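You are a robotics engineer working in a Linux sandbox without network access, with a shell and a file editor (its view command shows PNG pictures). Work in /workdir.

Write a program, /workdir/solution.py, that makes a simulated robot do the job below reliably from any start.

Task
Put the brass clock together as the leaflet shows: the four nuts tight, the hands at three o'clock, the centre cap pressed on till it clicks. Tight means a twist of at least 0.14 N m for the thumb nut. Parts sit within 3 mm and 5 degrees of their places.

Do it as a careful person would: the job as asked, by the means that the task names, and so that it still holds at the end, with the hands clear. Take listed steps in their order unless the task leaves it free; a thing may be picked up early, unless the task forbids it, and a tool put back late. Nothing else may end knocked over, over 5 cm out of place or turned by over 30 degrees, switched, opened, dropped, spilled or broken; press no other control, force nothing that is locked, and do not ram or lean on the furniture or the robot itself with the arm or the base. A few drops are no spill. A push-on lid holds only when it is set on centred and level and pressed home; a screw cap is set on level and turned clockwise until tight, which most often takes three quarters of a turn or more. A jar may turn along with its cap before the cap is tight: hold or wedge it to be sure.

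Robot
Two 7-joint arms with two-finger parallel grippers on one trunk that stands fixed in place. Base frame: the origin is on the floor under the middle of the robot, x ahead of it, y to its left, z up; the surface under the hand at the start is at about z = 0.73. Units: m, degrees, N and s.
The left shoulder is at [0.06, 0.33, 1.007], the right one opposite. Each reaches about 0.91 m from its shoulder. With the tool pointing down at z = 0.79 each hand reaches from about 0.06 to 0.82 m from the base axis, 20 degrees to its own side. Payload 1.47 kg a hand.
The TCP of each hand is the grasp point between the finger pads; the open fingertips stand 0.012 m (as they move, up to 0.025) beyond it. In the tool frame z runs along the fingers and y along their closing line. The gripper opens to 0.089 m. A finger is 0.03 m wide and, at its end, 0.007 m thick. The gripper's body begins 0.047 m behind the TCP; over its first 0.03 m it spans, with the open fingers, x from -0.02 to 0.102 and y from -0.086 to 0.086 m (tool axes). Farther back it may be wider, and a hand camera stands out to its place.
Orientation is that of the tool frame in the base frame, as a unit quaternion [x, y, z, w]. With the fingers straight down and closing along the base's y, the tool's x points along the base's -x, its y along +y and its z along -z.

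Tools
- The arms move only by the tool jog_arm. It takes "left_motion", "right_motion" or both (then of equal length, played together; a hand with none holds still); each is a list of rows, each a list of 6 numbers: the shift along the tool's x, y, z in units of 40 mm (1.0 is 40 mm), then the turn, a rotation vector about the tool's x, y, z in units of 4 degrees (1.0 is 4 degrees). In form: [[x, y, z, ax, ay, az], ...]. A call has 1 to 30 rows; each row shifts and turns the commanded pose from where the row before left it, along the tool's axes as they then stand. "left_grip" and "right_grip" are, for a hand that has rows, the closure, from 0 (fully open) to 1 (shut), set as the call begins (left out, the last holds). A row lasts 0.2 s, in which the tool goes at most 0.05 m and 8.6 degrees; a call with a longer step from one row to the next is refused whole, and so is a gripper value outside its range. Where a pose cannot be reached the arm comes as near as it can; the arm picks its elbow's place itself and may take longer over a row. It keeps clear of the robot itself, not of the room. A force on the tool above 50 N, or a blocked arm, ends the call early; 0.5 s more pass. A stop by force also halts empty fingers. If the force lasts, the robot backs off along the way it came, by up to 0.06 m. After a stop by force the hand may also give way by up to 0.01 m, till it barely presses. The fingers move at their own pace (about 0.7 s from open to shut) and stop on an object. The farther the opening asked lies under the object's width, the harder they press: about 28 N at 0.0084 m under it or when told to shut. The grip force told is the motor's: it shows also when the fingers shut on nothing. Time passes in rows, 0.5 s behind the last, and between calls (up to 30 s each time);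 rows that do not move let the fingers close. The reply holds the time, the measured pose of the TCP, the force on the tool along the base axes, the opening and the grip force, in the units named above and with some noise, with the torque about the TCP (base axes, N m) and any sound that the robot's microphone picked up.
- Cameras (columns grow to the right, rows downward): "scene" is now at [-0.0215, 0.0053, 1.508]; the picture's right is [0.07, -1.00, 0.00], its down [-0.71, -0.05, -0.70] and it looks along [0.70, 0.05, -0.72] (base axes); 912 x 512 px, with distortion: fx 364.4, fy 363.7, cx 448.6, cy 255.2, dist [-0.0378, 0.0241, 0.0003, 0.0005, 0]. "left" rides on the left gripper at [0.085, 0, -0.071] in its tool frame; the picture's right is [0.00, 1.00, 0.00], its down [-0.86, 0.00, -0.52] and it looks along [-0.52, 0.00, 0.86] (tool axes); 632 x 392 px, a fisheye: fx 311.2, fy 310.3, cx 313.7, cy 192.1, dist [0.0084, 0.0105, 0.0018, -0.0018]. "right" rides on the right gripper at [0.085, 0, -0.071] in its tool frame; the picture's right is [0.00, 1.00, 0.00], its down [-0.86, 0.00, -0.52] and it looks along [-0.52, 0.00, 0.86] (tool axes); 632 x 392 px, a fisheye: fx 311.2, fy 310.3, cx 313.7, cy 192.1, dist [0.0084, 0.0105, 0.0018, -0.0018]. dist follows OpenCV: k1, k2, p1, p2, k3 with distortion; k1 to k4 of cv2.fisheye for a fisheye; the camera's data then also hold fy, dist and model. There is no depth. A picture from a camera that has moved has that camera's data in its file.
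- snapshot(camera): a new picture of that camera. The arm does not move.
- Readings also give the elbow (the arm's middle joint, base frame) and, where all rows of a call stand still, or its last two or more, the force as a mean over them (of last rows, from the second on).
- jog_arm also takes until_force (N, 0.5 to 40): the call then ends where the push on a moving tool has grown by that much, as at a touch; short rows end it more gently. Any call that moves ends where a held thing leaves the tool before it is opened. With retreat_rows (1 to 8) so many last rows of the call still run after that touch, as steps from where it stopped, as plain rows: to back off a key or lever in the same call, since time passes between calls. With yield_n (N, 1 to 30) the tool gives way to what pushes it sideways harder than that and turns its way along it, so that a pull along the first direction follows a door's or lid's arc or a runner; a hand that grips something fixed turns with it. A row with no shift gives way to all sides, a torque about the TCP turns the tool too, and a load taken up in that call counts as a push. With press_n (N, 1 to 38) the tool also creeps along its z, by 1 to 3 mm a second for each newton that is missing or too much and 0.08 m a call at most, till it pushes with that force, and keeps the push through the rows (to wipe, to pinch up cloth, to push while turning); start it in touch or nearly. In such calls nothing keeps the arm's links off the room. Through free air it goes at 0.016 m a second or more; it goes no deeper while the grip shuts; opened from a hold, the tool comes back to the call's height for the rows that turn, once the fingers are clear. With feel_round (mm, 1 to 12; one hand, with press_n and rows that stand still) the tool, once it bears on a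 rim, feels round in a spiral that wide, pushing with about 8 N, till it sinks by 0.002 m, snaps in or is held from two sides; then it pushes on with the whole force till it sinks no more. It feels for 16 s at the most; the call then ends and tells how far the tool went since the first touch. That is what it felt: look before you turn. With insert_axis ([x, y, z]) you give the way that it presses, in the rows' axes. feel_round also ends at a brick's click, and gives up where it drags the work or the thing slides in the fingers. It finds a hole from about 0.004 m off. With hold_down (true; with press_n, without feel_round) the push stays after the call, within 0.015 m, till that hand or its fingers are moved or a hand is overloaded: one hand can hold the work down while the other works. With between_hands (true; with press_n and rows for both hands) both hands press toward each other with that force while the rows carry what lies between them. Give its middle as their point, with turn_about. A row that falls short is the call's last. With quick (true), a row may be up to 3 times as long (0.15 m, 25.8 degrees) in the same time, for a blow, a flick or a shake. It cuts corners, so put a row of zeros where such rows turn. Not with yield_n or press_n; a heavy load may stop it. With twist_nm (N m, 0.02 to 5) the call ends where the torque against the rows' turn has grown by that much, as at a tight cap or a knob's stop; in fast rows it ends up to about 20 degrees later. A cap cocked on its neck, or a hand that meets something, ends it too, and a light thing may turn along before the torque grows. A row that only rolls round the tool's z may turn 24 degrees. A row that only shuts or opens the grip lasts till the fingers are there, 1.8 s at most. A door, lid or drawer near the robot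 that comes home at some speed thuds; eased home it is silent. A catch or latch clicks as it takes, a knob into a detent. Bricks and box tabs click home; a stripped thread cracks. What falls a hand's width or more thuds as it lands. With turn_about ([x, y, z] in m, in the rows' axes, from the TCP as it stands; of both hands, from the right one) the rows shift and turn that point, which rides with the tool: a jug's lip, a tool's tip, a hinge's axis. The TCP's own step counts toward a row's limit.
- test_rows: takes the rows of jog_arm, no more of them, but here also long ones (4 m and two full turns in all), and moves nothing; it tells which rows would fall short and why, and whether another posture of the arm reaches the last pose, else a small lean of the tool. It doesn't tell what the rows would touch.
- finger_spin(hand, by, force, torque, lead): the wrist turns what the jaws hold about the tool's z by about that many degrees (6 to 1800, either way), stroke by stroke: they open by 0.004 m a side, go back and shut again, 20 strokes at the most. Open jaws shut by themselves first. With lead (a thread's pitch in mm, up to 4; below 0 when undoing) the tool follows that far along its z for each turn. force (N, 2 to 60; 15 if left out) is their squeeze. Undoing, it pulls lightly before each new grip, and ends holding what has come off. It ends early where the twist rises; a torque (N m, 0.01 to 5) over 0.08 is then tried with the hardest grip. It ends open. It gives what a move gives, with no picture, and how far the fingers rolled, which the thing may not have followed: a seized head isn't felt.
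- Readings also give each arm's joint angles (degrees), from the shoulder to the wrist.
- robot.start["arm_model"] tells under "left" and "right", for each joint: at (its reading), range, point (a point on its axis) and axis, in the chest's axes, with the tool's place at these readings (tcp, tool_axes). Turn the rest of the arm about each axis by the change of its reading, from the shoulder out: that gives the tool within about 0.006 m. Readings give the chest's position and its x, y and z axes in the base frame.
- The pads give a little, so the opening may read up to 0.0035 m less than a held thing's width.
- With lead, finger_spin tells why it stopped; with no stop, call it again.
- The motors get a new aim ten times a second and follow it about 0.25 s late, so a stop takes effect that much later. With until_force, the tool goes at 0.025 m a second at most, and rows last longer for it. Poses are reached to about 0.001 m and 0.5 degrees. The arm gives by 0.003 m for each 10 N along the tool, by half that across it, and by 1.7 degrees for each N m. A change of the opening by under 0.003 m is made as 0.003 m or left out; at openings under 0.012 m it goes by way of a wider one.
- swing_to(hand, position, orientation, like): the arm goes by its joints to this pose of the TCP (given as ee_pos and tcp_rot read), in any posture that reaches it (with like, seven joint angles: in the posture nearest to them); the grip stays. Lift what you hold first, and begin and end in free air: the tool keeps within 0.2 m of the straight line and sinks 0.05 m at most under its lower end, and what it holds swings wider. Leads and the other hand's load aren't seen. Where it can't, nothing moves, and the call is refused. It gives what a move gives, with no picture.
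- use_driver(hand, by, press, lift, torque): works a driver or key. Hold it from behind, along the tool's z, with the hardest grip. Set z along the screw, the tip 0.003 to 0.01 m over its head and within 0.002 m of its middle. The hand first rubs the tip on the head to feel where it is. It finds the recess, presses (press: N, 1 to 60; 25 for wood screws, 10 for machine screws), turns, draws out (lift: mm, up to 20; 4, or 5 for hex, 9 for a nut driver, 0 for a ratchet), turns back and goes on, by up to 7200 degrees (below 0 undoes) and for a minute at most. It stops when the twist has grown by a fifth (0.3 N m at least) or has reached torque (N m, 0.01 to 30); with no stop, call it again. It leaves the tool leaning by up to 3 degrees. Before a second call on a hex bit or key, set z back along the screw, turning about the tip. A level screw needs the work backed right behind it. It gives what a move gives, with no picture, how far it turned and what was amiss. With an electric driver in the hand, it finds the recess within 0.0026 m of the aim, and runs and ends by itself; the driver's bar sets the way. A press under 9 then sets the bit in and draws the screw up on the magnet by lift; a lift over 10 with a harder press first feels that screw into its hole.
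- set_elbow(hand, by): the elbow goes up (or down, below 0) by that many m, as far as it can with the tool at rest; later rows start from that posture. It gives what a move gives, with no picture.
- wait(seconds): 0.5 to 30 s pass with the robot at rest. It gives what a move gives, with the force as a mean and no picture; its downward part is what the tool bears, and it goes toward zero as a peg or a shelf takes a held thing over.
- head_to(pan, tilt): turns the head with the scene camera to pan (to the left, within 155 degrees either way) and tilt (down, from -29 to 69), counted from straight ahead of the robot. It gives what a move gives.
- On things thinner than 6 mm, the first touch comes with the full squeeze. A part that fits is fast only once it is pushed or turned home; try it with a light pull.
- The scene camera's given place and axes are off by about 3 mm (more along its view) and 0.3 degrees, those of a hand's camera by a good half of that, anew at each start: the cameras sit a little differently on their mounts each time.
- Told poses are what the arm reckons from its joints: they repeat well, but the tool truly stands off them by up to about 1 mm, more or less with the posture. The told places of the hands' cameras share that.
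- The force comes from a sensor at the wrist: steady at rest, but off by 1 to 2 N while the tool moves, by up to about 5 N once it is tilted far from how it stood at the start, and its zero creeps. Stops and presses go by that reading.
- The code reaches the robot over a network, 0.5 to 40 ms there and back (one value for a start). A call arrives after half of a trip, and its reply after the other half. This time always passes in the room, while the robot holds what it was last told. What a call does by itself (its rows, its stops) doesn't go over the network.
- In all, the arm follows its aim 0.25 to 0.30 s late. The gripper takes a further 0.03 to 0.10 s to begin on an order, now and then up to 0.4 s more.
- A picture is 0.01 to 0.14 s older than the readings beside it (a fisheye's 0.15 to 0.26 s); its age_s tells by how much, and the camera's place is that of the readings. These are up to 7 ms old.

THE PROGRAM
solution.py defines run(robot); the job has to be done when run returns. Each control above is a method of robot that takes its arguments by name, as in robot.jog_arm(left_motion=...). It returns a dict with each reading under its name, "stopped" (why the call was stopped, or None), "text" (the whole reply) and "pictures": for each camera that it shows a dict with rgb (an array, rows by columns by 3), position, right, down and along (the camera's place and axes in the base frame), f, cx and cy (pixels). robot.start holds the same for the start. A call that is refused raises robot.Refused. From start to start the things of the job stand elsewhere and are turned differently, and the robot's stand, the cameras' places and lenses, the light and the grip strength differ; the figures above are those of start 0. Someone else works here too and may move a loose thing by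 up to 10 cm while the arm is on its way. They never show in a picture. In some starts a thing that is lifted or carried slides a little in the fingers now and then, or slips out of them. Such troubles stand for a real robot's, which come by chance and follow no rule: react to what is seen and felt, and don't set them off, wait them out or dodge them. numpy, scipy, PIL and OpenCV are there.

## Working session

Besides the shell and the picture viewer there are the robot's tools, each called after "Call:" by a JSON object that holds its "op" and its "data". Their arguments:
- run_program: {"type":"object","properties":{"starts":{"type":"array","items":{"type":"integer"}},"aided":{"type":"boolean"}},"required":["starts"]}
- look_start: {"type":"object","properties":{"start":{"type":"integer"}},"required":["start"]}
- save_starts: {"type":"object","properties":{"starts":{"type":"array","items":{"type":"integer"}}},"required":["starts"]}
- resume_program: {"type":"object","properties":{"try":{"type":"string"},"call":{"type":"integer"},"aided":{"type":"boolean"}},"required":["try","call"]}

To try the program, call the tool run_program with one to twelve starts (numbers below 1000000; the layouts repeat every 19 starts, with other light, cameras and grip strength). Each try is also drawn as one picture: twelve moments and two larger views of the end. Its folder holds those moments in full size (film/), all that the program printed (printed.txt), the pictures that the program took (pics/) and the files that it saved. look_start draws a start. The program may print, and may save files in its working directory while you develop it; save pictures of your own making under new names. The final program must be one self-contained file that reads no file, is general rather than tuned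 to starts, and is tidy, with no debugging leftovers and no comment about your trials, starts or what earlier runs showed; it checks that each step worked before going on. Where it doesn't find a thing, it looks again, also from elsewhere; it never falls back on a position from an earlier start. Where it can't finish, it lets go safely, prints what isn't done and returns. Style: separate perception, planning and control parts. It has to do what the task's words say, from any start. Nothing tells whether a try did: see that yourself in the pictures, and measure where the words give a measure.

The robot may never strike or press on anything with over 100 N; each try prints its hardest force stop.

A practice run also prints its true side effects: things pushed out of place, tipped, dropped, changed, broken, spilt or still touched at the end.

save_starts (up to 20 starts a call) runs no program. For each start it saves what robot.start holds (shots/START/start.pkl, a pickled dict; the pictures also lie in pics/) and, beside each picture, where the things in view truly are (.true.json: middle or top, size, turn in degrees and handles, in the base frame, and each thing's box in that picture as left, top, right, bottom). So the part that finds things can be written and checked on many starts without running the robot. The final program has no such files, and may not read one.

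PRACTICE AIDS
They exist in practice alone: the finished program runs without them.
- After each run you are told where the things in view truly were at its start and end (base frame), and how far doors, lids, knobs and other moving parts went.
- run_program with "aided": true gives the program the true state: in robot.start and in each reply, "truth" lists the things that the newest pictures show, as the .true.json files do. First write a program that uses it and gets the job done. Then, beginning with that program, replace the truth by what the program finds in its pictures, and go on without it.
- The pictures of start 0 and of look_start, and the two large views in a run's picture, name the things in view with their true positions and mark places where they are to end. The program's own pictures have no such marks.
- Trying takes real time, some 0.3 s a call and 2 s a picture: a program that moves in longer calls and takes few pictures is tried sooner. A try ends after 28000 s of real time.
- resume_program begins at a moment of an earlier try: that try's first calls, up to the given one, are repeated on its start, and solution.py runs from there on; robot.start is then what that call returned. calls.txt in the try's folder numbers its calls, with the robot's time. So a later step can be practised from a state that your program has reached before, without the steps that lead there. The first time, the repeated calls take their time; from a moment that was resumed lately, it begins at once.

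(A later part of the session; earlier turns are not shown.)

```bash
cd /workdir && cat dev/src/e_planning.py
```

```text
# =============================================================================
# Planning
# =============================================================================

SHOULDERS = {"left": np.array([60.0, 330.0, 1007.0]), "right": np.array([60.0, -330.0, 1007.0])}
HEADROOM, SIDE_ROOM = 16.0, 10.0                          # kept free under and beside what is carried
SAFE_Z = TABLE_Z + BACK_HEIGHT + CENTRE_TIP + HEADROOM    # nothing on the bench stands this high
SWING_Z = SAFE_Z + 150                                    # from here a move by the joints stays over that
LEAN_LIMITS = (-45, 65)                                   # between these the wrist turns a fallen part
CAMERA_AT = np.array([85.0, 0.0, -70.5])


def tool_axes(yaw, lean=0.0):
    """Fingers down, the camera's side toward `yaw`, the fingertips leaning that way."""
    return turn([0, 0, yaw]) @ turn([0, -lean, 0]) @ np.diag([1.0, -1.0, -1.0])


def lean_of(tool):
    return float(np.degrees(np.arctan2(tool[2, 0], -tool[2, 2])))


def spare_reach(side, tool):
    """How much farther the arm could stretch with the tool at this pose."""
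    axis = tool[:3, 2]
    flange = tool[:3, 3] - 247 * axis - SHOULDERS[side]
    along = flange @ axis
    return 640 - float(np.hypot(along, norm(flange - along * axis) - 76))


def upright_reach(side, point):
    """The spare reach of that arm with an upright tool over the point."""
    return spare_reach(side, frame(tool_axes(0), [*point[:2], SAFE_Z + 35]))


def within_reach(side, tool):
    """The pose, drawn toward that arm's shoulder as far as the arm needs."""
    inward = -heading(bearing(tool[:3, 3] - SHOULDERS[side]))
    poses = (shifted(tool, step * inward) for step in range(0, 300, 3))
    return next((pose for pose in poses if spare_reach(side, pose) > 0), tool)


def best_placed(point):
    """The arm that reaches the point most easily."""
    return max(SHOULDERS, key=lambda side: upright_reach(side, point))


def wrist_roll(side, tool):
    return wrap(bearing(tool[:3, 0]) - bearing(tool[:3, 3] - SHOULDERS[side]))


def grasp_pose(grip, spot, lean):
    """The tool's pose in the part's frame, with the pads' section through the held band centred on the spot."""
    x, y, yaw = spot
    axes, depth = tool_axes(yaw, lean), grip.depth + dict(zip(grip.leans, grip.deeper)).get(lean, 0.0)
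    slope = np.tan(np.radians(lean))
    ahead = min(depth / max(slope, 1e-6), PAD_WIDTH * np.hypot(1, slope) - depth * slope)
    corner = np.array([x, y, grip.height - depth]) - heading(yaw) * (ahead - depth * slope) / 2
    return frame(axes, corner + axes[:, 0] * PAD_WIDTH / 2 - axes[:, 2] * fingertip(grip.width))


def travel_height(tool, load=None):
    """The TCP's height at which the gripper and a held (shape, pose on the tool) pass over everything."""
    hanging = 0.0 if load is None else -float((apply(load[1], load[0].cloud) @ tool[2, :3]).min())
    return SAFE_Z + max(overhang(tool), hanging)


def rise_over(pose, boxes, points):
    """How far boxes in the frame of the pose must rise to pass over the points with room to spare."""
    up = np.where(np.abs(pose[2, :3]) < 1e-6, 1e-6, pose[2, :3])
    local = apply(inverse(pose), points)[:, None]
    first, second = (local - boxes[:, 0] + SIDE_ROOM) / up, (local - boxes[:, 1] - SIDE_ROOM) / up
    enter, leave = np.minimum(first, second).max(-1), np.maximum(first, second).min(-1)
    return leave[enter < leave].max(initial=-np.inf) + HEADROOM - SIDE_ROOM


def carrying_way(bench, part, tools, opening, arrival):
    """The tool poses, raised as far as the gripper and the held part need to pass over things, and to the arrival."""
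    def least_height(tool):
        over_all = travel_height(tool, (part.shape, part.place))
        near = points[norm(points[:, :2] - tool[:2, 3]) < 150 + 330 * norm(tool[:2, 2])]
        rise = max(rise_over(tool, gripper_boxes(opening), near), rise_over(tool @ part.place, own_box, near))
        return np.clip(tool[2, 3] + rise, over_all - SAFE_Z + TABLE_Z + HEADROOM, over_all)

    points = np.concatenate([apply(thing.pose, thing.shape.cloud) for thing in bench.things if thing is not part])
    own_box = np.array([[part.shape.cloud.min(0), part.shape.cloud.max(0)]])
    heights = np.maximum.accumulate([tools[0][2, 3], *map(least_height, tools), arrival])[2:]
    ramp = 20.0 * np.arange(len(heights))
    heights = np.maximum.accumulate((heights - ramp)[::-1])[::-1] + ramp
    return list(map(at_height, tools, heights))


def viewing_pose(axes, point, height, off_fingers=17.0):
    """The tool pose at that height whose camera sees the point that many degrees off the fingers' direction."""
    ray = axes @ [-np.sin(np.radians(off_fingers)), 0, np.cos(np.radians(off_fingers))]
    camera = axes @ CAMERA_AT
    return frame(axes, point - ray * (point[2] - height - camera[2]) / ray[2] - camera)


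def crowding(tool, opening, surroundings):
    """A cost for how near the gripper comes to things on its way down to the pose; infinite if it would touch."""
    cost, lowest = 0.0, tool[2, 3] - overhang(tool)
    for shape, pose in surroundings:
        cloud = apply(pose, shape.cloud)
        cloud = cloud[cloud[:, 2] > lowest - 8]
        if len(cloud):
            swept = np.concatenate([cloud - rise * UP for rise in (0, 12, 24, 40)])
            nearest = clearance(tool, opening, swept[swept[:, 2] > lowest - 8])
            if nearest < 0.8:
                return np.inf
            cost += (8 - nearest) ** 2 / 8
    return cost


def stance_cost(side, tool, opening, surroundings, load=None):
    """The cost of bringing that arm's tool down to the pose."""
    raised = at_height(tool, max(tool[2, 3], travel_height(tool, load)))
    reach, roll = min(spare_reach(side, tool), spare_reach(side, raised)), abs(wrist_roll(side, tool))
    if reach < 0 or roll > 140:
        return np.inf
    return max(0.0, 20 - reach) / 10 + roll / 30 + crowding(tool, opening, surroundings)


def plan_stance(tools, opening, surroundings):
    """The easiest (side, tool pose) among the poses, or None."""
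    stances = [(side, tool) for side in SHOULDERS for tool in tools]
    costs = [stance_cost(side, tool, opening, surroundings) for side, tool in stances]
    return stances[np.argmin(costs)] if np.isfinite(min(costs)) else None


@dataclass
class Transfer:
    """How to take and carry a part."""
    side: str
    grasp: np.ndarray             # the tool's pose in the part's frame
    width: float                  # of the part between the pads
    opening: float                # of the jaws as they come down
    goal: np.ndarray = None       # the part's pose at the end


def plan_transfer(bench, part, goal, leans=None):
    """The cheapest way to carry the part to the goal, or None.  A round part may arrive at any turn."""
    def costs(side, pose, grasps):
        surroundings = bench.near(pose[:3, 3], 130, but=[part])
        return np.array([stance_cost(side, pose @ grasp, opening, surroundings, (part.shape, inverse(grasp)))
                         for grasp in grasps])

    best, best_cost, opening = None, np.inf, part.grip.width + JAW_ROOM
    for lean in leans or part.grip.leans:
        grasps = [grasp_pose(part.grip, spot, lean) for spot in part.grip.spots]
        for side in SHOULDERS:
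            if 0.6 * lean >= best_cost:
                break
            taking = costs(side, part.pose, grasps)
            setting = costs(side, goal, grasps) if np.isfinite(taking).any() else taking
            first, last = (np.argmin(taking + setting),) * 2 if part.keyed else (taking.argmin(), setting.argmin())
            cost = 0.6 * lean + taking[first] + setting[last]
            if cost < best_cost:
                end = goal @ grasps[last] @ inverse(grasps[first])
                best, best_cost = Transfer(side, grasps[first], part.grip.width, opening, end), cost
    return best


def righted(shape, grasp):
    """The most nearly upright pose, resting over the origin, to which the wrist can turn a part held by that grasp."""
    lean = lean_of(grasp)
    return shape.resting(turn((np.clip(lean, *LEAN_LIMITS) - lean) * grasp[:3, 1]))


def fallen_grasps(bench, part, width, low, high, x=0.0, y=0.0):
    """Yields (cost, grasp) for the ways to take a fallen part across a round piece of it that has that width."""
    shape, tip, axis, aside = part.shape, fingertip(width), part.pose[:3, 2], part.pose[:3, :2] @ [x, y]
    band = apply(part.pose, [x, y, 0] + np.arange(low + 0.5, high)[:, None] * UP)
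    wider = apply(part.pose, shape.cloud[norm(shape.cloud[:, :2] - [x, y]) > width / 2 + 1.6])
    yaws = bearing(axis) + np.arange(0, 360, 20 if abs(axis[2]) > 0.93 else 180)
    for yaw, lean in product(yaws, range(LEAN_LIMITS[0], LEAN_LIMITS[1] + 1, 10)):
        axes = tool_axes(yaw, lean)
        axes = turn(np.degrees(np.cross(axis, axes[:, 1]) * (axis @ axes[:, 1]))) @ axes
        below = overhang(frame(axes, 0))
        for point, across, depth in product(band[1::4], (-11, 0, 11), (3.5, 7, 12)):
            tool = frame(axes, point - axes @ [across, 0, tip - depth])
            grasp, held = inverse(part.pose) @ tool, apply(inverse(tool), band)
            overlap = np.sum((np.abs(held[:, 0]) < PAD_WIDTH / 2 - 2) & (held[:, 2] < tip - 2))
            if overlap < min(3, len(band)) or tool[2, 3] - below < bench.level_at(point) + 1.2:
                continue
            end, room = righted(shape, grasp), clearance(tool, width, wider)
            over_table = (end @ grasp)[2, 3] - overhang(end @ grasp)
            if room > 1.2 and over_table > -3:
                strain = (abs(lean - 10) + abs(lean_of(end @ grasp) - 10)) / 15
                hold = (norm(point - aside - shape.middle(part.pose)) / 10 + (norm(aside) + aside @ axes[:, 2]) / 3
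                        + max(0, 12 - overlap))
                yield tilt_of(end) / 2 + strain + hold + 2 * max(0, 3.5 - room) + 3 * max(0, 2 - over_table), grasp


def pick_up_ways(bench, part):
    """(cost, grasp, width) for the ways to take a fallen part: by its tube, across its rim, or the dial by a foot."""
    shape, grip = part.shape, part.grip
    if shape is DIAL and tilt_of(part.pose) < 45:
        grasps = [(lean, grasp_pose(grip, spot, lean)) for lean in grip.leans for spot in grip.spots]
        return [(lean / 2 + tilt_of(part.pose @ grasp @ inverse(frame(tool_axes(0), 0))) / 5, grasp, grip.width)
                for lean, grasp in grasps]
    rods = [(2 * rod.radius, rod.low, rod.high, *rod.centre[:2]) for rod in shape.solids if isinstance(rod, Rod)]
    if shape not in (DIAL, NUT, CAP):
        rims = [rod for rod in rods if rod[0] > 2 * max(shape.radius - 1, grip.width)]
        rods = [(grip.width, 0, shape.top), *rims]
    elif shape is not DIAL:
        rods = [(grip.width, *max(rods)[1:])]
    return [(cost, grasp, rod[0]) for rod in rods for cost, grasp in fallen_grasps(bench, part, *rod)]


def plan_pick_up(bench, part):
    """The cheapest way to take a fallen part so that it can be stood up; or None."""
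    shape, wide = part.shape, [] if part.flat else [(3, min(2 * part.shape.radius + 10, FULL_OPENING))]
    options = [(cost + extra, grasp, width, opening) for cost, grasp, width in pick_up_ways(bench, part)
               for extra, opening in ((0, width + 10), (6, width + 5), *wide)]
    best, best_cost, surroundings = None, np.inf, bench.near(part.pose[:3, 3], 330)
    for (cost, grasp, width, opening), side in product(sorted(options, key=lambda option: option[0]), SHOULDERS):
        if cost > best_cost:
            break
        cost += stance_cost(side, part.pose @ grasp, opening, surroundings, (shape, inverse(grasp)))
        if cost < best_cost:
            best, best_cost = Transfer(side, grasp, width, opening), cost
    return best


def tool_for(part, goal):
    """The tool's pose that brings the held part to the goal.  A round part keeps its present turn."""
    return (goal if part.keyed else upright(*goal[:3, 3], yaw_of(part.pose))) @ inverse(part.place)


def descent(start, end, slow_at, fast=4.5):
    """Heights from start down to end, a millimetre apart near the given ones."""
    heights = [start]
    while heights[-1] > end + 0.05:
        room = min(heights[-1] - z - 2.5 if heights[-1] > z - 2.5 else np.inf for z in slow_at + [end])
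        heights.append(max(end, heights[-1] - np.clip(room, 1.0, fast)))
    return heights[1:]


def footprint(thing):
    """Points that outline the thing from above."""
    return apply(thing.pose, thing.shape.cloud)[:, :2]


def clock_clearance(poses, obstacles):
    """The least distance from the back plate's outline, at any of the poses, to the obstacle points."""
    outline = BACK_PLATE.solids[0].figure
    return min(outline((obstacles - pose[:2, 3]) @ pose[:2, :2]).min() for pose in poses)


def between(start, end, step=8.0):
    """Upright poses along the straight way from one to the other."""
    swing = wrap(yaw_of(end) - yaw_of(start))
    shares = np.linspace(0, 1, int(max(gap(start, end), 1.7 * abs(swing)) / step) + 2)
    return [upright(*(start[:3, 3] + share * (end - start)[:3, 3]), yaw_of(start) + share * swing) for share in shares]


def reach_shortage(clock):
    """How far the arms are from reaching every part of a clock there with an upright tool and room to spare."""
    studs = apply(clock, np.pad(STUDS, ((0, 0), (0, 1))))
    spares = [upright_reach(best_placed(stud), stud) for stud in studs]
    spares += [upright_reach(side, clock[:3, 3]) for side in SHOULDERS] + [upright_reach("right", studs[1])]
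    return sum(max(0.0, 25 - value) + 10 * max(0.0, -value) for value in spares)


def plan_work_spot(bench):
    """Poses that lead the back plate to where the arms can work on it best."""
    start = bench.clock.pose
    obstacles = np.concatenate([footprint(thing) for thing in bench.things
                                if thing.carrier is None and thing not in (bench.clock, bench.cap)])
    obstacles = obstacles[norm(obstacles - (start[:2, 3] - [90, 0])) < 330]
    rim = BACK_PLATE.solids[0].rim
    squeeze = min(6.0, clock_clearance([start], obstacles) - 1)
    spots = []
    for x in np.arange(560, 760, 8.0):
        for y in np.arange(-100, 200, 8.0):
            for yaw in (-20, -10, 0, 10, 20):
                spot = upright(x, y, start[2, 3], yaw)
                room = min(clock_clearance([spot], obstacles), bench.table.from_edge(apply(spot, rim)).min() + 5)
                if room > 8:
                    spots.append((reach_shortage(spot) + 2 * max(0.0, 20 - room) + abs(yaw) / 2 + gap(spot, start) / 20,
                                  spot))
    spots.sort(key=lambda entry: entry[0])
    for _, spot in spots[:150]:
        middle = between(start, spot)[len(between(start, spot)) // 2]
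        for way in [[spot]] + [[shifted(middle, [0, aside, 0]), spot] for aside in (15, -15, 30, -30, 50, -50)]:
            poses = [pose for a, b in zip([start] + way, way) for pose in between(a, b)]
            if clock_clearance(poses, obstacles) > squeeze:
                return way
    return []


def plan_parking(bench, part, avoid, sides):
    """Bare spots on the table for the part, the best first: clear of the points to avoid, in reach of those arms."""
    points = np.stack(np.meshgrid(np.arange(500, 800, 10.0), np.arange(-550, 600, 10.0), [TABLE_Z]), -1).reshape(-1, 3)
    taken = cKDTree(np.concatenate([avoid] + [footprint(thing) for thing in bench.things if thing is not part]))
    room = np.min([bench.table.room(points), bench.table.from_edge(points) - 12, taken.query(points[:, :2])[0]], axis=0)
    room -= part.shape.radius
    for index in np.argsort(norm(points - part.pose[:3, 3]) + 20 * np.maximum(0, 30 - room)):
        if room[index] > 12 and max(upright_reach(side, points[index]) for side in sides) > 5:
            yield upright(*points[index], yaw_of(part.pose))


def toppling_cost(side, pose, surroundings):
    """A cost for how a part would lie that topples from this pose.

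    It is best across the arm's way, its top a little toward the robot, with room for the hand to come at that end.
    """
    lie = bearing(pose[:3, 2])
    tools = [frame(tool_axes(way + 180, LEAN_LIMITS[1]), pose[:3, 3] + 60 * heading(way) + 22 * UP)
             for way in (lie - 12, lie + 12)]
    return (abs(abs(wrap(lie - bearing(pose[:3, 3] - SHOULDERS[side]))) - 115) / 6
            + sum(min(crowding(tool, 30, surroundings), 10.0) for tool in tools))


def plan_setting_down(bench, part, avoid):
    """The pose in which a held part is best set on the table, clear of the points to avoid; or None."""
    def cost(goal):
        setting = stance_cost(side, goal @ grasp, part.release_opening, surroundings, (part.shape, part.place))
        return setting + toppling_cost(side, goal, surroundings) if tilt_of(goal) > 5 and setting < np.inf else setting

    side, grasp = part.carrier.side, inverse(part.place)
    for limit in (9, 30):
        for spot in islice(plan_parking(bench, part, avoid, [side]), 0, 200, 5):
            surroundings = bench.near(spot[:3, 3], 330, but=[part])
            goal = min((upright(*spot[:3, 3], yaw) @ righted(part.shape, grasp) for yaw in range(-180, 180, 15)),
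                       key=cost)
            if cost(goal) < limit:
                return goal
    return None
```

```bash
cd /workdir && cat dev/src/f_control.py
```

```text
# =============================================================================
# Control
# =============================================================================

GIVE = 0.7                        # mm for each N by which a pressing tool stays behind its aim


class Setback(Exception):
    """A step went wrong in a way that a fresh try may mend."""


class FellShort(Setback):
    """An arm has not got to where it was sent."""


class Missing(Setback):
    """A thing is not where it was thought to be."""

    def __init__(self, thing):
        super().__init__(f"the {thing.name} is not where it was")
        self.thing = thing


class Arm:
    """One arm.

    `pose` is where the tool is; rows are counted from `aim`, where it is held to be.
    `wound` is how far the wrist's last joint is turned clockwise.
    `clicks` counts the catches that were heard to take, less those heard to pop open.
    """
    USUAL_JOINTS = [0, 0, 0, 100, 0, 45, 0]

    def __init__(self, robot, side):
        self.robot, self.side, self.clicks = robot, side, 0
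        self.take_in(robot.start)
        self.aim, self.commanded_axes = self.read.copy(), self.read[:3, :3]
        self.mounts = [inverse(self.read) @ told_pose(robot.start["pictures"][side])]
        self.fix, self.calibrated = np.eye(4), False

    def take_in(self, reply):
        self.reply = reply
        self.read = frame(Rotation.from_quat(reply[self.side + "_tcp_rot"]).as_matrix(),
                          1000 * np.array(reply[self.side + "_ee_pos"]))
        self.opening = 1000 * reply[self.side + "_grip_width"]
        self.joints = np.array(reply[self.side + "_joint angles"])
        self.wound = self.joints[-1] * (1 if self.side == "right" else -1)
        self.force = np.array(reply[self.side + "_force"])
        sounds = " ".join(re.findall(r"heard:.*", reply["text"]))
        self.clicks += sounds.count("snap") + sounds.count("click") - sounds.count("pop")

    @property
    def pose(self):
        return frame(self.aim[:3, :3], self.read[:3, 3])

    @property
    def wrist_roll(self):
        """The tool's roll from the arm's plane, counted past half a turn where the wrist is wound that far."""
        return wrap(wrist_roll(self.side, self.aim) + self.wound) - self.wound

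    @property
    def cramped(self):
        """Whether the arm is twisted far out of its usual posture, or its wrist is bent backward."""
        return np.abs(self.joints[[0, 2, 4]]).max() > 110 or self.joints[5] < -30

    @property
    def mount(self):
        samples = np.array(self.mounts)
        return frame(Rotation.from_matrix(samples[:, :3, :3]).mean().as_matrix(), samples[:, :3, 3].mean(0))

    def trust_reading(self, tolerance=0.8):
        """Takes the measured pose as the aim, after a move that did not end where it was sent."""
        if norm(turn_vector(self.read[:3, :3] @ self.aim[:3, :3].T)) >= tolerance:
            self.aim, self.commanded_axes = self.read.copy(), self.read[:3, :3]
        self.aim = self.pose

    def follow(self, poses, opening=None, **options):
        """Plays one row for each pose.  Gives the reason if the call was stopped."""
        rows, aim, axes = [], self.aim, self.commanded_axes
        for pose in poses:
            change = pose[:3, :3] @ aim[:3, :3].T
            rows.append([*axes.T @ (pose - aim)[:3, 3] / 40, *axes.T @ turn_vector(change) / 4])
            aim, axes = pose, Rotation.from_matrix(change @ axes).as_matrix()
        options[self.side + "_motion"] = np.round(rows, 6).tolist()
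        if opening is not None:
            options[self.side + "_grip"] = float(np.clip(1 - opening / FULL_OPENING, 0, 1))
        self.take_in(self.robot.jog_arm(**options))
        self.aim, self.commanded_axes, stopped = aim, axes, self.reply["stopped"] or ""
        if stopped or norm((self.read - self.aim)[:3, 3]) > 5:
            self.trust_reading(0.0 if "now the measured one" in stopped else 0.8)
        if "left the tool" in stopped:
            raise Setback(f"what the {self.side} hand held has slipped out")
        return stopped

    def way_to(self, target, pace):
        """Poses on the straight way to the target, easing in and out; `pace` is the mean step between them."""
        start, shoulder = self.aim, SHOULDERS[self.side]
        sweep = (wrist_roll(self.side, target) - self.wrist_roll
                 + wrap(bearing(target[:3, 3] - shoulder) - bearing(start[:3, 3] - shoulder)))
        tilt = turn_vector(turn(-sweep * UP) @ target[:3, :3] @ start[:3, :3].T)
        count = int(max(norm((target - start)[:3, 3]) / pace, (abs(sweep) + norm(tilt)) / 5.3)) + 2
        shares = np.arange(1, count + 1) / count
        return [frame(turn(share * sweep * UP) @ turn(share * tilt) @ start[:3, :3],
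                      start[:3, 3] + share * (target - start)[:3, 3]) for share in shares ** 2 * (3 - 2 * shares)]

    def go_along(self, poses, opening=None, slack=8.0):
        """Follows poses that lie in free air."""
        for first in range(0, len(poses), 30):
            if self.follow(poses[first:first + 30], opening):
                raise Setback(f"the {self.side} arm was stopped: {self.reply['stopped']}")
            if norm((self.pose - poses[:first + 30][-1])[:3, 3]) > slack:
                raise FellShort(f"the {self.side} arm fell short of its target")

    def move(self, target, opening=None, pace=30.0, slack=8.0):
        self.go_along(self.way_to(target, pace), opening, slack)

    def swing(self, target):
        """Goes to the target by the joints, into the arm's usual posture; stays where it is if there is no such way."""
        with suppress(self.robot.Refused):
            self.take_in(self.robot.swing_to(hand=self.side, position=(target[:3, 3] / 1000).tolist(),
                                             like=self.USUAL_JOINTS,
                                          orientation=Rotation.from_matrix(target[:3, :3]).as_quat().tolist()))
            self.aim, self.commanded_axes = target, target[:3, :3]
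            self.trust_reading()

    def home_in(self, target, drop):
        """Comes down on the target from `drop` over it in short steps, taking out the arm's error at each."""
        for gain, share in ((0.8, 1.0), (0.7, 0.5), (0.5, 0.0)):
            self.move(shifted(target, share * drop * UP), pace=6.0)
            self.learn_bias(gain)

    def learn_bias(self, gain):
        self.aim = shifted(self.aim, gain * (self.pose - self.aim)[:3, 3])

    def roll(self, angle, **options):
        """Turns the tool clockwise about its own axis.  Gives the reason if it was stopped."""
        start, count = self.aim, int(abs(angle) / 23) + 1
        stopped = self.follow([start @ upright(0, 0, 0, angle * step / count) for step in range(1, count + 1)],
                              **options)
        if "press_n" in options:
            self.aim = at_height(self.aim, self.read[2, 3])
        return stopped

    def press(self, rows, **options):
        """Presses downward for so many still rows; the aim is then where the tool would go if nothing held it."""
        self.follow([self.aim] * rows, **options)
        self.aim = at_height(self.aim, self.read[2, 3] - GIVE * max(0.0, self.force[2]))

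    def push(self, force):
        """Presses with that force for a moment, and comes back."""
        start = self.aim
        self.press(14, press_n=force)
        note("    push", force, (self.read - start)[:3, 3], self.force, self.reply["stopped"])  #dev
        self.move(start, pace=6.0)

    def feel_round(self, radius):
        """Feels round under a light push for the way in, sinks as far as it goes, and eases off."""
        self.press(2, press_n=6.0, feel_round=radius, insert_axis=(self.commanded_axes.T @ -UP).tolist())
        self.aim = at_height(self.pose, self.aim[2, 3])
        self.follow([self.pose])

    def held_fast(self):
        """Tells by a light pull whether what the jaws hold is fast."""
        start, push = self.aim, max(0.0, self.force[2])
        fast = self.follow([shifted(start, z * UP) for z in np.arange(1, 6 + GIVE * push)], until_force=push + 2.5)
        self.aim = at_height(start, self.read[2, 3])
        return bool(fast) and self.read[2, 3] < start[2, 3] + 2.5

    def spin_home(self, angle, torque, lead):
        """Turns a nut on, stroke by stroke.  Gives the reason if that ended early."""
        self.take_in(self.robot.finger_spin(hand=self.side, by=angle, torque=torque, lead=lead))
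        self.trust_reading(0.0)
        return self.reply["stopped"] or ""

    def feel_down(self, heights, force=3.0):
        """Sinks through the heights, one a row, till something pushes back.  Tells whether it did."""
        line = self.aim
        for first in range(0, len(heights), 30):
            if self.follow([at_height(line, z) for z in heights[first:first + 30]], until_force=force):
                self.aim = at_height(line, self.read[2, 3])
                return True
        return False

    def set_jaws(self, opening):
        self.follow([self.aim], opening)

    def rest(self, seconds=0.5):
        self.take_in(self.robot.wait(seconds=seconds))

    def look(self):
        """A picture by the hand's camera, once the arm is still."""
        self.rest()
        picture = self.robot.snapshot(camera=self.side)["pictures"][self.side]
        if not self.calibrated:
            self.mounts.append(inverse(self.read) @ told_pose(picture))
        tool = told_pose(picture) @ inverse(self.mount)
        self.read = frame(tool[:3, :3], (tool + self.read)[:3, 3] / 2)
        self.aim = frame(tool[:3, :3], self.aim[:3, 3])
        view = View(picture, self.read, self.mount, self.fix, self.opening)
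        dev_view(self, picture, view)  #dev
        return view


class Rig:
    """Both arms, and how they get about over the bench."""
    RESTING = {"left": frame(tool_axes(0), [500, 360, 960]), "right": frame(tool_axes(0), [500, -360, 960])}

    def __init__(self, robot, bench):
        self.bench, self.arms = bench, {side: Arm(robot, side) for side in SHOULDERS}

    def held_by(self, arm):
        return next(iter(self.bench.riders(arm)), None)

    def load_of(self, arm):
        part = self.held_by(arm)
        return part and (part.shape, part.place)

    def arm_over(self, thing):
        """The arm that is over the thing, or None."""
        return next((arm for arm in self.arms.values() if gap(arm.pose, thing.pose) < 60), None)

    def clicks(self):
        return sum(arm.clicks for arm in self.arms.values())

    def get_ready(self):
        for arm in self.arms.values():
            arm.swing(self.RESTING[arm.side])

    def rise(self, arm, pace=15.0):
        height = travel_height(arm.aim, self.load_of(arm))
        if arm.aim[2, 3] < height - 2:
            arm.move(at_height(arm.aim, height), pace=pace)

    def pass_over(self, arm, target, opening=None, slack=8.0):
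        """Brings the arm over everything to the target: straight, or where that strains it, higher up by its joints."""
        opening, pace = (None, 20.0) if self.held_by(arm) else (opening, 30.0)
        self.rise(arm)
        with suppress(FellShort):
            arm.move(target, opening, pace)
            if not arm.cramped:
                return
        arm.move(within_reach(arm.side, at_height(arm.aim, SWING_Z)), pace=pace, slack=40.0)
        for pose in (self.RESTING[arm.side], target):
            arm.swing(within_reach(arm.side, at_height(pose, SWING_Z)))
            note("  SWUNG", arm.side, arm.joints, arm.pose)  #dev
        arm.move(target, opening, pace, slack)

    def withdraw(self, arm):
        resting = self.RESTING[arm.side]
        if norm((arm.aim - resting)[:3, 3]) > 10:
            self.pass_over(arm, resting)
            arm.swing(resting)

    def make_way_for(self, arm):
        for other in self.arms.values():
            if other is not arm:
                self.withdraw(other)

    def travel(self, arm, target, opening=None, slack=8.0):
        """Brings the arm to the target, with the other arm out of its way."""
        self.make_way_for(arm)
        self.pass_over(arm, target, opening, slack)

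    def carry(self, arm, target):
        """Draws the held part off its place and brings the tool to or over the target, no higher than need be."""
        self.make_way_for(arm)
        level = [arm.aim, *arm.way_to(at_height(target, arm.aim[2, 3]), 20.0)]
        way = carrying_way(self.bench, self.held_by(arm), level, arm.opening, target[2, 3])
        note("  carry", np.array([pose[2, 3] for pose in way]).round() - arm.aim[2, 3].round())  #dev
        with suppress(FellShort):
            arm.move(way[0], pace=6.0)
            arm.go_along(way[1:])
            if not arm.cramped:
                return
        self.pass_over(arm, at_height(target, travel_height(target, self.load_of(arm))))

    def look(self, arm):
        view = arm.look()
        view.load = self.load_of(arm)
        return view

    def look_at(self, arm, axes, point, opening=None, off_fingers=17.0):
        """A view of the point from just over everything, by a tool with those axes, as nearly as the arm gets there."""
        height = travel_height(frame(axes, 0), self.load_of(arm))
        self.travel(arm, within_reach(arm.side, viewing_pose(axes, point, height, off_fingers)), opening, slack=60.0)
        return self.look(arm)

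    def look_ahead(self, arm, spot):
        """A wide view of the table ahead of the spot."""
        tool = frame(tool_axes(0, 42), spot)
        self.travel(arm, at_height(tool, max(spot[2], travel_height(tool, self.load_of(arm)))), FULL_OPENING)
        return self.look(arm)

    def reach_down(self, arm, tool, opening, top):
        """Brings the open jaws down to the tool pose, round a thing whose top is at that height."""
        arm.move(at_height(tool, arm.aim[2, 3]), opening)
        clear = max(top, tool[2, 3] - 20) + overhang(tool) + 3
        arm.home_in(at_height(tool, clear), min(10.0, arm.aim[2, 3] - clear))
        if arm.feel_down(descent(clear, tool[2, 3], [tool[2, 3]], 2.5)) and arm.pose[2, 3] > tool[2, 3] + 1.5:
            raise Setback("the fingers met something on their way down")
```

```bash
cd /workdir && sed -n 1,330p dev/src/g_job.py
```

```text
# =============================================================================
# The job: finding things, handling them, and the leaflet's steps
# =============================================================================

# The least share of a thing's edges that must be borne out for it to count as seen:
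GLIMPSED = 0.3                    # from afar, or half hidden
FOUND = 0.45                      # among other parts
CLEAR = 0.55                      # by itself, from close over it

NUT_TORQUE = 0.2                  # N m
TRIES = 14


class Lookout:
    """Finds the things and keeps the bench's picture of them true."""
    SURVEY_SPOTS = (("left", (560, 80, 970)), ("left", (550, 300, 970)), ("right", (560, -250, 970)))

    def __init__(self, rig):
        self.rig, self.bench, self.overviews = rig, rig.bench, 0

    def overview(self):
        """Pictures that together show the whole table; from other spots each time."""
        shift = ([0, 0, 0], [-50, -40, 0], [-50, 40, 0])[self.overviews % 3]
        self.overviews += 1
        views = [self.rig.look_ahead(self.rig.arms[side], np.add(spot, shift)) for side, spot in self.SURVEY_SPOTS]
        self.bench.table = TableTop(views)
        return views

    def survey(self):
        """Looks over the whole table and finds every loose thing on it."""
        bench, views, taken = self.bench, self.overview(), []
        for thing in (*bench.trays, bench.clock, bench.front, bench.dial, bench.cap):
            level, riders = thing.pose[2, 3], bench.riders(thing)
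            fit = locate(thing, riders, views, np.r_[BENCH_MIDDLE, level], BENCH_RADIUS,
                         free_places(bench.table, thing, taken))
            note("survey", thing.name, fit)  #dev
            if fit.support < GLIMPSED:
                raise Setback(f"the {thing.name} is not to be seen")
            thing.put(at_height(fit.pose, level))
            if thing is bench.front:
                bench.stand.put(thing.pose)
                riders = [bench.stand]
            taken += [footprint(found) for found in (thing, *riders)]

    def find(self, thing):
        """Looks for a thing that is not where it was: twice near there, and after that all over the table."""
        bench, tray = self.bench, thing.carrier
        thing.misses.append(thing.pose)
        last_seen = thing.misses[0][:3, 3]
        views = self.overview()
        views.append(self.rig.look_ahead(self.rig.arms[best_placed(last_seen)],
                                         [np.clip(last_seen[0] - 130, 440, 640), last_seen[1], 910]))
        if tray in bench.trays:
            fit = self.seek(tray, views, tray.pose[:3, 3], 130)
            if fit.support > CLEAR and gap(fit.pose, tray.pose) > 6:
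                return tray.put(fit.pose)
        middle, span = (last_seen[:2], 130) if len(thing.misses) < 3 else (BENCH_MIDDLE, BENCH_RADIUS)
        surfaces = [(None, TABLE_Z + thing.base)]
        if thing is bench.front:
            surfaces.append((None, bench.stand.pose[2, 3]))
        elif thing in bench.parts:
            surfaces += [(tray, tray.pose[2, 3]) for tray in bench.trays]
        fits = [(self.seek(thing, views, np.r_[middle, level], span, tray), tray) for tray, level in surfaces]
        fit, tray = max(fits, key=lambda entry: entry[0].support)
        note("find", thing.name, *[f for f, _ in fits], "was", thing.pose)  #dev
        doubtful = thing.fallen or fit.support < CLEAR or len(thing.misses) > 1
        if doubtful and thing in bench.may_topple and self.find_fallen(thing, fit):
            return
        if fit.support > (CLEAR if thing in bench.parts else GLIMPSED):
            thing.put(fit.pose, tray)
            thing.fallen = False

    def find_fallen(self, part, standing):
        """Looks for a part that may have fallen over; `standing` is its best fit if not.  Tells whether it was seen."""
        tries = len(part.misses)
        if standing.support > CLEAR and tries % 2:
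            fit, _ = self.examine(part, standing.pose[:3, 3], 150, standing.pose)
        else:
            fit, _ = self.examine(part, part.misses[0][:3, 3] + (tries > 2) * 150 * heading(70 * tries), 150)
        if fit.support < GLIMPSED:
            return False
        fit, views = self.examine(part, part.shape.middle(fit.pose), 25, fit.pose)
        if fit.support < (CLEAR if gap(fit.pose, standing.pose) < 25 else max(CLEAR, standing.support - 0.1)):
            return False
        pose = right_way_round(part, fit.pose, views, self.bench.near(fit.pose[:3, 3], 125, but=[part]))
        level, part.fallen = self.bench.level_at(part.shape.middle(pose)), tilt_of(pose) > (4 if part.shape is DIAL else 8)
        pose = shifted(pose, np.clip(self.bench.depth_of(part.shape, pose) - 1.5, 0, 3) * UP)
        part.put(pose if part.fallen else upright(*pose[:2, 3], level, yaw_of(pose)))
        note("  found", part.name, part.pose)  #dev
        return True

    def examine(self, part, point, span, *guesses):
        """The likeliest fit, at any tilt, of a part within the span of the point, and the three views it rests on."""
        bench, arm = self.bench, self.rig.arms[best_placed(point)]
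        ahead, point = bearing(point - SHOULDERS[arm.side]), np.r_[point[:2], TABLE_Z + 20]
        views = [self.rig.look_at(arm, tool_axes(ahead + yaw, lean), point, FULL_OPENING, off_fingers).shadeless()
                 for yaw, lean, off_fingers in ((-70, 0, 25), (70, 0, 25), (0, 35, 18))]
        others = bench.near(point, span + 100, but=[part, bench.stand])
        free = free_places(bench.table, part, [footprint(other) for other in bench.parts if other is not part])
        fits = [fit for level in (TABLE_Z, TABLE_Z + TRAY_HEIGHT, TABLE_Z + BACK_HEIGHT)
                for fit in locate_fallen(part, views, np.r_[point[:2], level], span,
                                         lambda points: free(points) & (bench.level_at(points) == level), others)]
        fits += [refine_fallen(part, guess, views, others) for guess in guesses]
        fit = likeliest_fallen(bench, part, fits, views, others) if fits else Fit(part.pose, 0.0, 0)
        note("  examined", part.name, fit, "middle", part.shape.middle(fit.pose), "heading %.0f" % bearing(fit.pose[:3, 2]))  #dev
        return fit, views

    def seek(self, thing, views, centre, span, tray=None):
        """The likeliest place for the thing on a tray, or on the table, that no other thing takes up."""
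        bench, riders = self.bench, self.bench.riders(thing)
        own = [thing, tray, *riders] + [bench.stand] * (thing is bench.front)
        taken = [footprint(other) for other in bench.things if other not in own and not isinstance(other.carrier, Arm)]
        taken += [pose[None, :2, 3] for pose in thing.misses[1:]]
        fit = locate(thing, riders, views, centre, span, free_places(bench.table, thing, taken, tray))
        return replace(fit, pose=at_height(fit.pose, centre[2]))

    def calibrate(self, side):
        """Finds how the camera sits on the hand, by rolling it over the back plate."""
        arm, clock, views = self.rig.arms[side], self.bench.clock, []
        for lean in (0, 6, 12, 18, 24, 30):
            axes = tool_axes(bearing(clock.pose[:3, 3] - SHOULDERS[side]), lean)
            tool = frame(axes, clock.pose[:3, 3] + axes[:, 2] * (SAFE_Z + 30 - clock.pose[2, 3]) / axes[2, 2])
            if spare_reach(side, tool) > 5:
                break
        self.rig.travel(arm, tool, FULL_OPENING)
        for roll in (120, -240, 120):
            arm.roll(roll)
            views.append(arm.look())
        for view in views:
            view.tool = view.told @ inverse(arm.mount)
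        fix, fits = calibrate(views, clock)
        note("calibrated", side, fix[:3, 3], turn_vector(fix), *fits)  #dev
        if min(fit.support for fit in fits) < FOUND:
            raise Missing(clock)
        arm.fix, arm.calibrated = fix, True
        clock.put(fits[-1].pose)

    def find_clock(self, views):
        """Measures the clock's pose in the views, the newest last."""
        bench, clock = self.bench, self.bench.clock
        marks = [part for part in (bench.front, bench.dial) if part.carrier is clock]
        others = bench.fitted(but=marks)
        whole = replace(clock,
                        shape=Shape(Placed(BACK_PLATE, np.eye(4)), *(Placed(part.shape, part.place) for part in marks)))
        fit = sight(whole, views[-1], 12, others)
        if len(views) > 1 and gap(fit.pose, clock.pose) < 2:
            fit = refine(whole.shape, at_height(fit.pose, clock.pose[2, 3]), views, level_freedom(clock, 0.4), others,
                         reaches=(1.5,))
            fit = refine(whole.shape, fit.pose, views[-1:], [1, 1, 0, 0, 0, 1], others, reaches=(1.5,))
        note("  clock", fit, (fit.pose - clock.pose)[:3, 3])  #dev
        if fit.support < FOUND:
            raise Missing(clock)
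        clock.put(upright(*fit.pose[:2, 3], TABLE_Z + BACK_HEIGHT, yaw_of(fit.pose)))
        clock.misses.clear()

    def views_of(self, part, yaws=(0, 45, -45)):
        """Views of a part on the clock, from one side after another; the clock's pose is renewed with each."""
        for yaw in yaws:
            if yaw is None:
                view = self.rig.look(self.rig.arm_over(part))
            else:
                arm = self.rig.arm_over(part) or self.rig.arms[best_placed(part.pose[:3, 3])]
                view = self.rig.look_at(arm, tool_axes(yaw), part.pose[:3, 3], FULL_OPENING)
            self.find_clock([view])
            yield view

    def check_seat(self, part, leeway=None):
        """Makes sure that the part is down on its seat.  One that has caught higher up is to be taken again."""
        for view in self.views_of(part, [None] * bool(self.rig.arm_over(part)) + [0, 45, -45]):
            fit = sight_on_seat(part, view, self.bench.fitted(but=[part]))
            note("  seated", fit.support, fit.count, inverse(part.pose) @ fit.pose)  #dev
            if fit.support > GLIMPSED and abs(fit.pose[2, 3] - part.pose[2, 3]) < (leeway or part.leeway):
                return
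        if fit.support > CLEAR and part not in self.bench.nuts:
            part.put(fit.pose)
            raise Setback(f"the {part.name} has caught over its seat")
        raise Missing(part)

    def measure_turns(self, parts, yaws):
        """Measures how far the parts are turned on their pins."""
        for view in self.views_of(parts[0], yaws):
            fits = [sight_turn(part, view, self.bench.fitted(but=[part])) for part in parts]
            for part, fit in zip(parts, fits):  #dev
                note("  turn", part.name, fit.support, fit.count, inverse(self.bench.seat_of(part)) @ fit.pose)  #dev
            if min(fit.support for fit in fits) > FOUND:
                for part, fit in zip(parts, fits):
                    part.place = upright(*part.seat[:3, 3], yaw_of(inverse(self.bench.clock.pose) @ fit.pose))
                return
        raise Setback(f"the {parts[0].name} is not to be seen")

    def follow_in_jaws(self, part, view):
        """Follows a held part that has slid."""
        arm = part.carrier
        part.put(arm.pose @ inverse(view.tool) @ sight_in_jaws(part, view).pose, arm)


class Handler:
    """Takes things, carries them and sets them down."""

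    def __init__(self, rig, lookout):
        self.rig, self.bench, self.lookout = rig, rig.bench, lookout

    def take(self, part, plan):
        """Picks the part up as planned."""
        if plan is None:
            raise Missing(part) if part.misses else Setback(f"no arm can carry the {part.name}")
        arm, others, tool = self.rig.arms[plan.side], self.bench.surroundings(part), part.pose @ plan.grasp
        resting, axes = part.pose[2, 3], tool_axes(bearing(tool[:3, 0]), np.clip(lean_of(tool), 0, 40))
        overhead = self.rig.look_at(arm, axes, part.shape.middle(part.pose), plan.opening + 20,
                                    17 + part.shape.radius / 8)
        fit = sight(part, overhead, 12, others)
        note("take", part.name, plan.side, "yaw %.0f lean %.0f" % (bearing(tool[:3, 0]), lean_of(tool)), fit, (fit.pose - part.pose)[:3, 3])  #dev
        if fit.support < (FOUND if part.fallen else CLEAR):
            raise Missing(part)
        turned = part.keyed and norm(turn_vector(inverse(part.pose) @ fit.pose)) > 20
        part.put(at_height(fit.pose, resting), part.carrier)
        part.misses.clear()
        if turned:
            raise Setback(f"the {part.name} has been turned")
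        tool = part.pose @ plan.grasp
        self.rig.reach_down(arm, tool, plan.opening, apply(part.pose, part.shape.cloud)[:, 2].max())
        arm.set_jaws(0)
        gripped = arm.look()
        fit = sight(part, gripped, 6, others)
        if not part.fallen:
            fit = refine(part.shape, at_height(fit.pose, (fit.pose[2, 3] + resting) / 2), [gripped],
                         [1, 1, 0, 0, 0, part.keyed], others, reaches=(1.5,))
        note("  gripped", "w %.1f" % arm.opening, "off", apply(inverse(tool), arm.pose[:3, 3]), "F", arm.force, fit, "moved", (fit.pose - part.pose)[:3, 3])  #dev
        part.origin, part.girth, part.clarity = (part.carrier, part.place), plan.width, fit.support
        if not part.is_held_by(arm.opening) or (fit.support < GLIMPSED and not (part.fallen and part.flat)):
            raise Missing(part)
        arm.aim = arm.pose
        part.put(fit.pose, arm)
        note("  in hand", apply(part.place, [0, 0, part.grip.height]), "plan", apply(inverse(plan.grasp), [0, 0, part.grip.height]))  #dev

    def let_go(self, arm, part, pose, carrier):
        part.put(pose, carrier)
        arm.set_jaws(part.release_opening)
        if part.fallen and part.flat:
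            arm.move(arm.aim @ upright(0, 0, -45), pace=5.0)
        arm.move(shifted(arm.aim, (part.grip.depth + part.shape.top - part.grip.height + 8) * UP), pace=8.0)
        self.rig.rise(arm)

    def set_on_table(self, part, goal):
        arm, tool = part.carrier, goal @ inverse(part.place)
        arm.move(shifted(tool, min(12.0, arm.aim[2, 3] - tool[2, 3]) * UP), pace=15.0)
        arm.feel_down(np.arange(arm.aim[2, 3] - 1, tool[2, 3] - 8, -1.0))
        note("  set down", (arm.pose - tool)[:3, 3], arm.force, "lean %.0f" % lean_of(tool), goal)  #dev
        self.let_go(arm, part, goal, None)

    def put_aside(self, part, avoid, sides=tuple(SHOULDERS)):
        """Carries the part to a bare spot on the table, clear of the points to avoid, in reach of one of those arms."""
        if isinstance(part.carrier, Arm):
            goal = plan_setting_down(self.bench, part, avoid)
            if goal is None:
                raise Setback(f"there is no room for the {part.name}")
        else:
            spots = islice(plan_parking(self.bench, part, avoid, sides), 0, 60, 5)
            plan = next(filter(None, (plan_transfer(self.bench, part, spot) for spot in spots)), None)
            self.take(part, plan)
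            goal = plan.goal
        note("park", goal)  #dev
        self.rig.carry(part.carrier, goal @ inverse(part.place))
        self.set_on_table(part, goal)

    def empty_hands(self, but=None):
        for part in map(self.rig.held_by, self.rig.arms.values()):
            if part not in (None, but):
                self.put_aside(part, footprint(self.bench.clock))

    def pick_up(self, part):
        """Takes a fallen part; first its neighbours, one by one, where they leave the jaws no room."""
        middle = part.shape.middle(part.pose)[:2]
        distances = {other: norm(footprint(other) - middle).min() for other in self.bench.parts
                     if other.carrier in self.bench.trays and other is not part}
        plan = plan_pick_up(self.bench, part)
        for other in sorted(distances, key=distances.get):
            if plan is None and distances[other] < 55:
                self.put_aside(other, np.r_[footprint(self.bench.clock), circle(*middle, 0, 60)[0][:, :2]])
                plan = plan_pick_up(self.bench, part)
        self.take(part, plan)

    def stand_up(self, part, avoid):
        """Sets a fallen part on the table, as nearly upright as the wrist can turn it in one go."""
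        self.empty_hands(but=part)
        if not isinstance(part.carrier, Arm):
            self.pick_up(part)
        self.put_aside(part, avoid)
        part.fallen = part.flat or tilt_of(part.pose) > 1
        if part.fallen:
            raise Missing(part)

    def fetch(self, part):
        """Takes the part so that it can go on its seat; by way of the table, if neither arm reaches both ends."""
        bench, seat = self.bench, self.bench.seat_of(part)
        leans = (0,) if part in bench.nuts else None
        plan = plan_transfer(bench, part, seat, leans)
        if plan is None:
            self.put_aside(part, footprint(bench.clock), [best_placed(seat[:3, 3])])
            plan = plan_transfer(bench, part, seat, leans)
        self.take(part, plan)
        part.seat = inverse(bench.clock.pose) @ plan.goal

    def bring_to_pin(self, part):
        """Brings the part to just over its pin, and lines the two up by sight."""
        if part.fallen:
            self.stand_up(part, footprint(self.bench.clock))
        if not isinstance(part.carrier, Arm):
            self.fetch(part)
        arm, seat = part.carrier, self.bench.seat_of(part)
        self.rig.carry(arm, shifted(seat, (part.gates[0] + HEADROOM) * UP) @ inverse(part.place))
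        views = [self.rig.look(arm)]
        tool = self.line_up(part, views)
        arm.move(at_height(tool, arm.aim[2, 3]), pace=15.0)
        arm.move(shifted(tool, min(part.gates[0] + 12, arm.aim[2, 3] - tool[2, 3]) * UP), pace=10.0)
        tool = self.line_up(part, views + [self.rig.look(arm)])
        arm.home_in(shifted(tool, (part.gates[0] + 2.5) * UP), 7.0)

    def line_up(self, part, views):
        """The tool's pose with the held part on its seat, as the views show the two."""
        self.lookout.follow_in_jaws(part, views[-1])
        views[-1].load = self.rig.load_of(part.carrier)
        self.lookout.find_clock(views)
        return tool_for(part, self.bench.seat_of(part))

    def height_left(self, part):
        return part.pose[2, 3] - self.bench.seat_of(part)[2, 3]

    def sink(self, part, force):
        """Lowers the held part till it is pushed back with that force.  Gives its height over the seat."""
```

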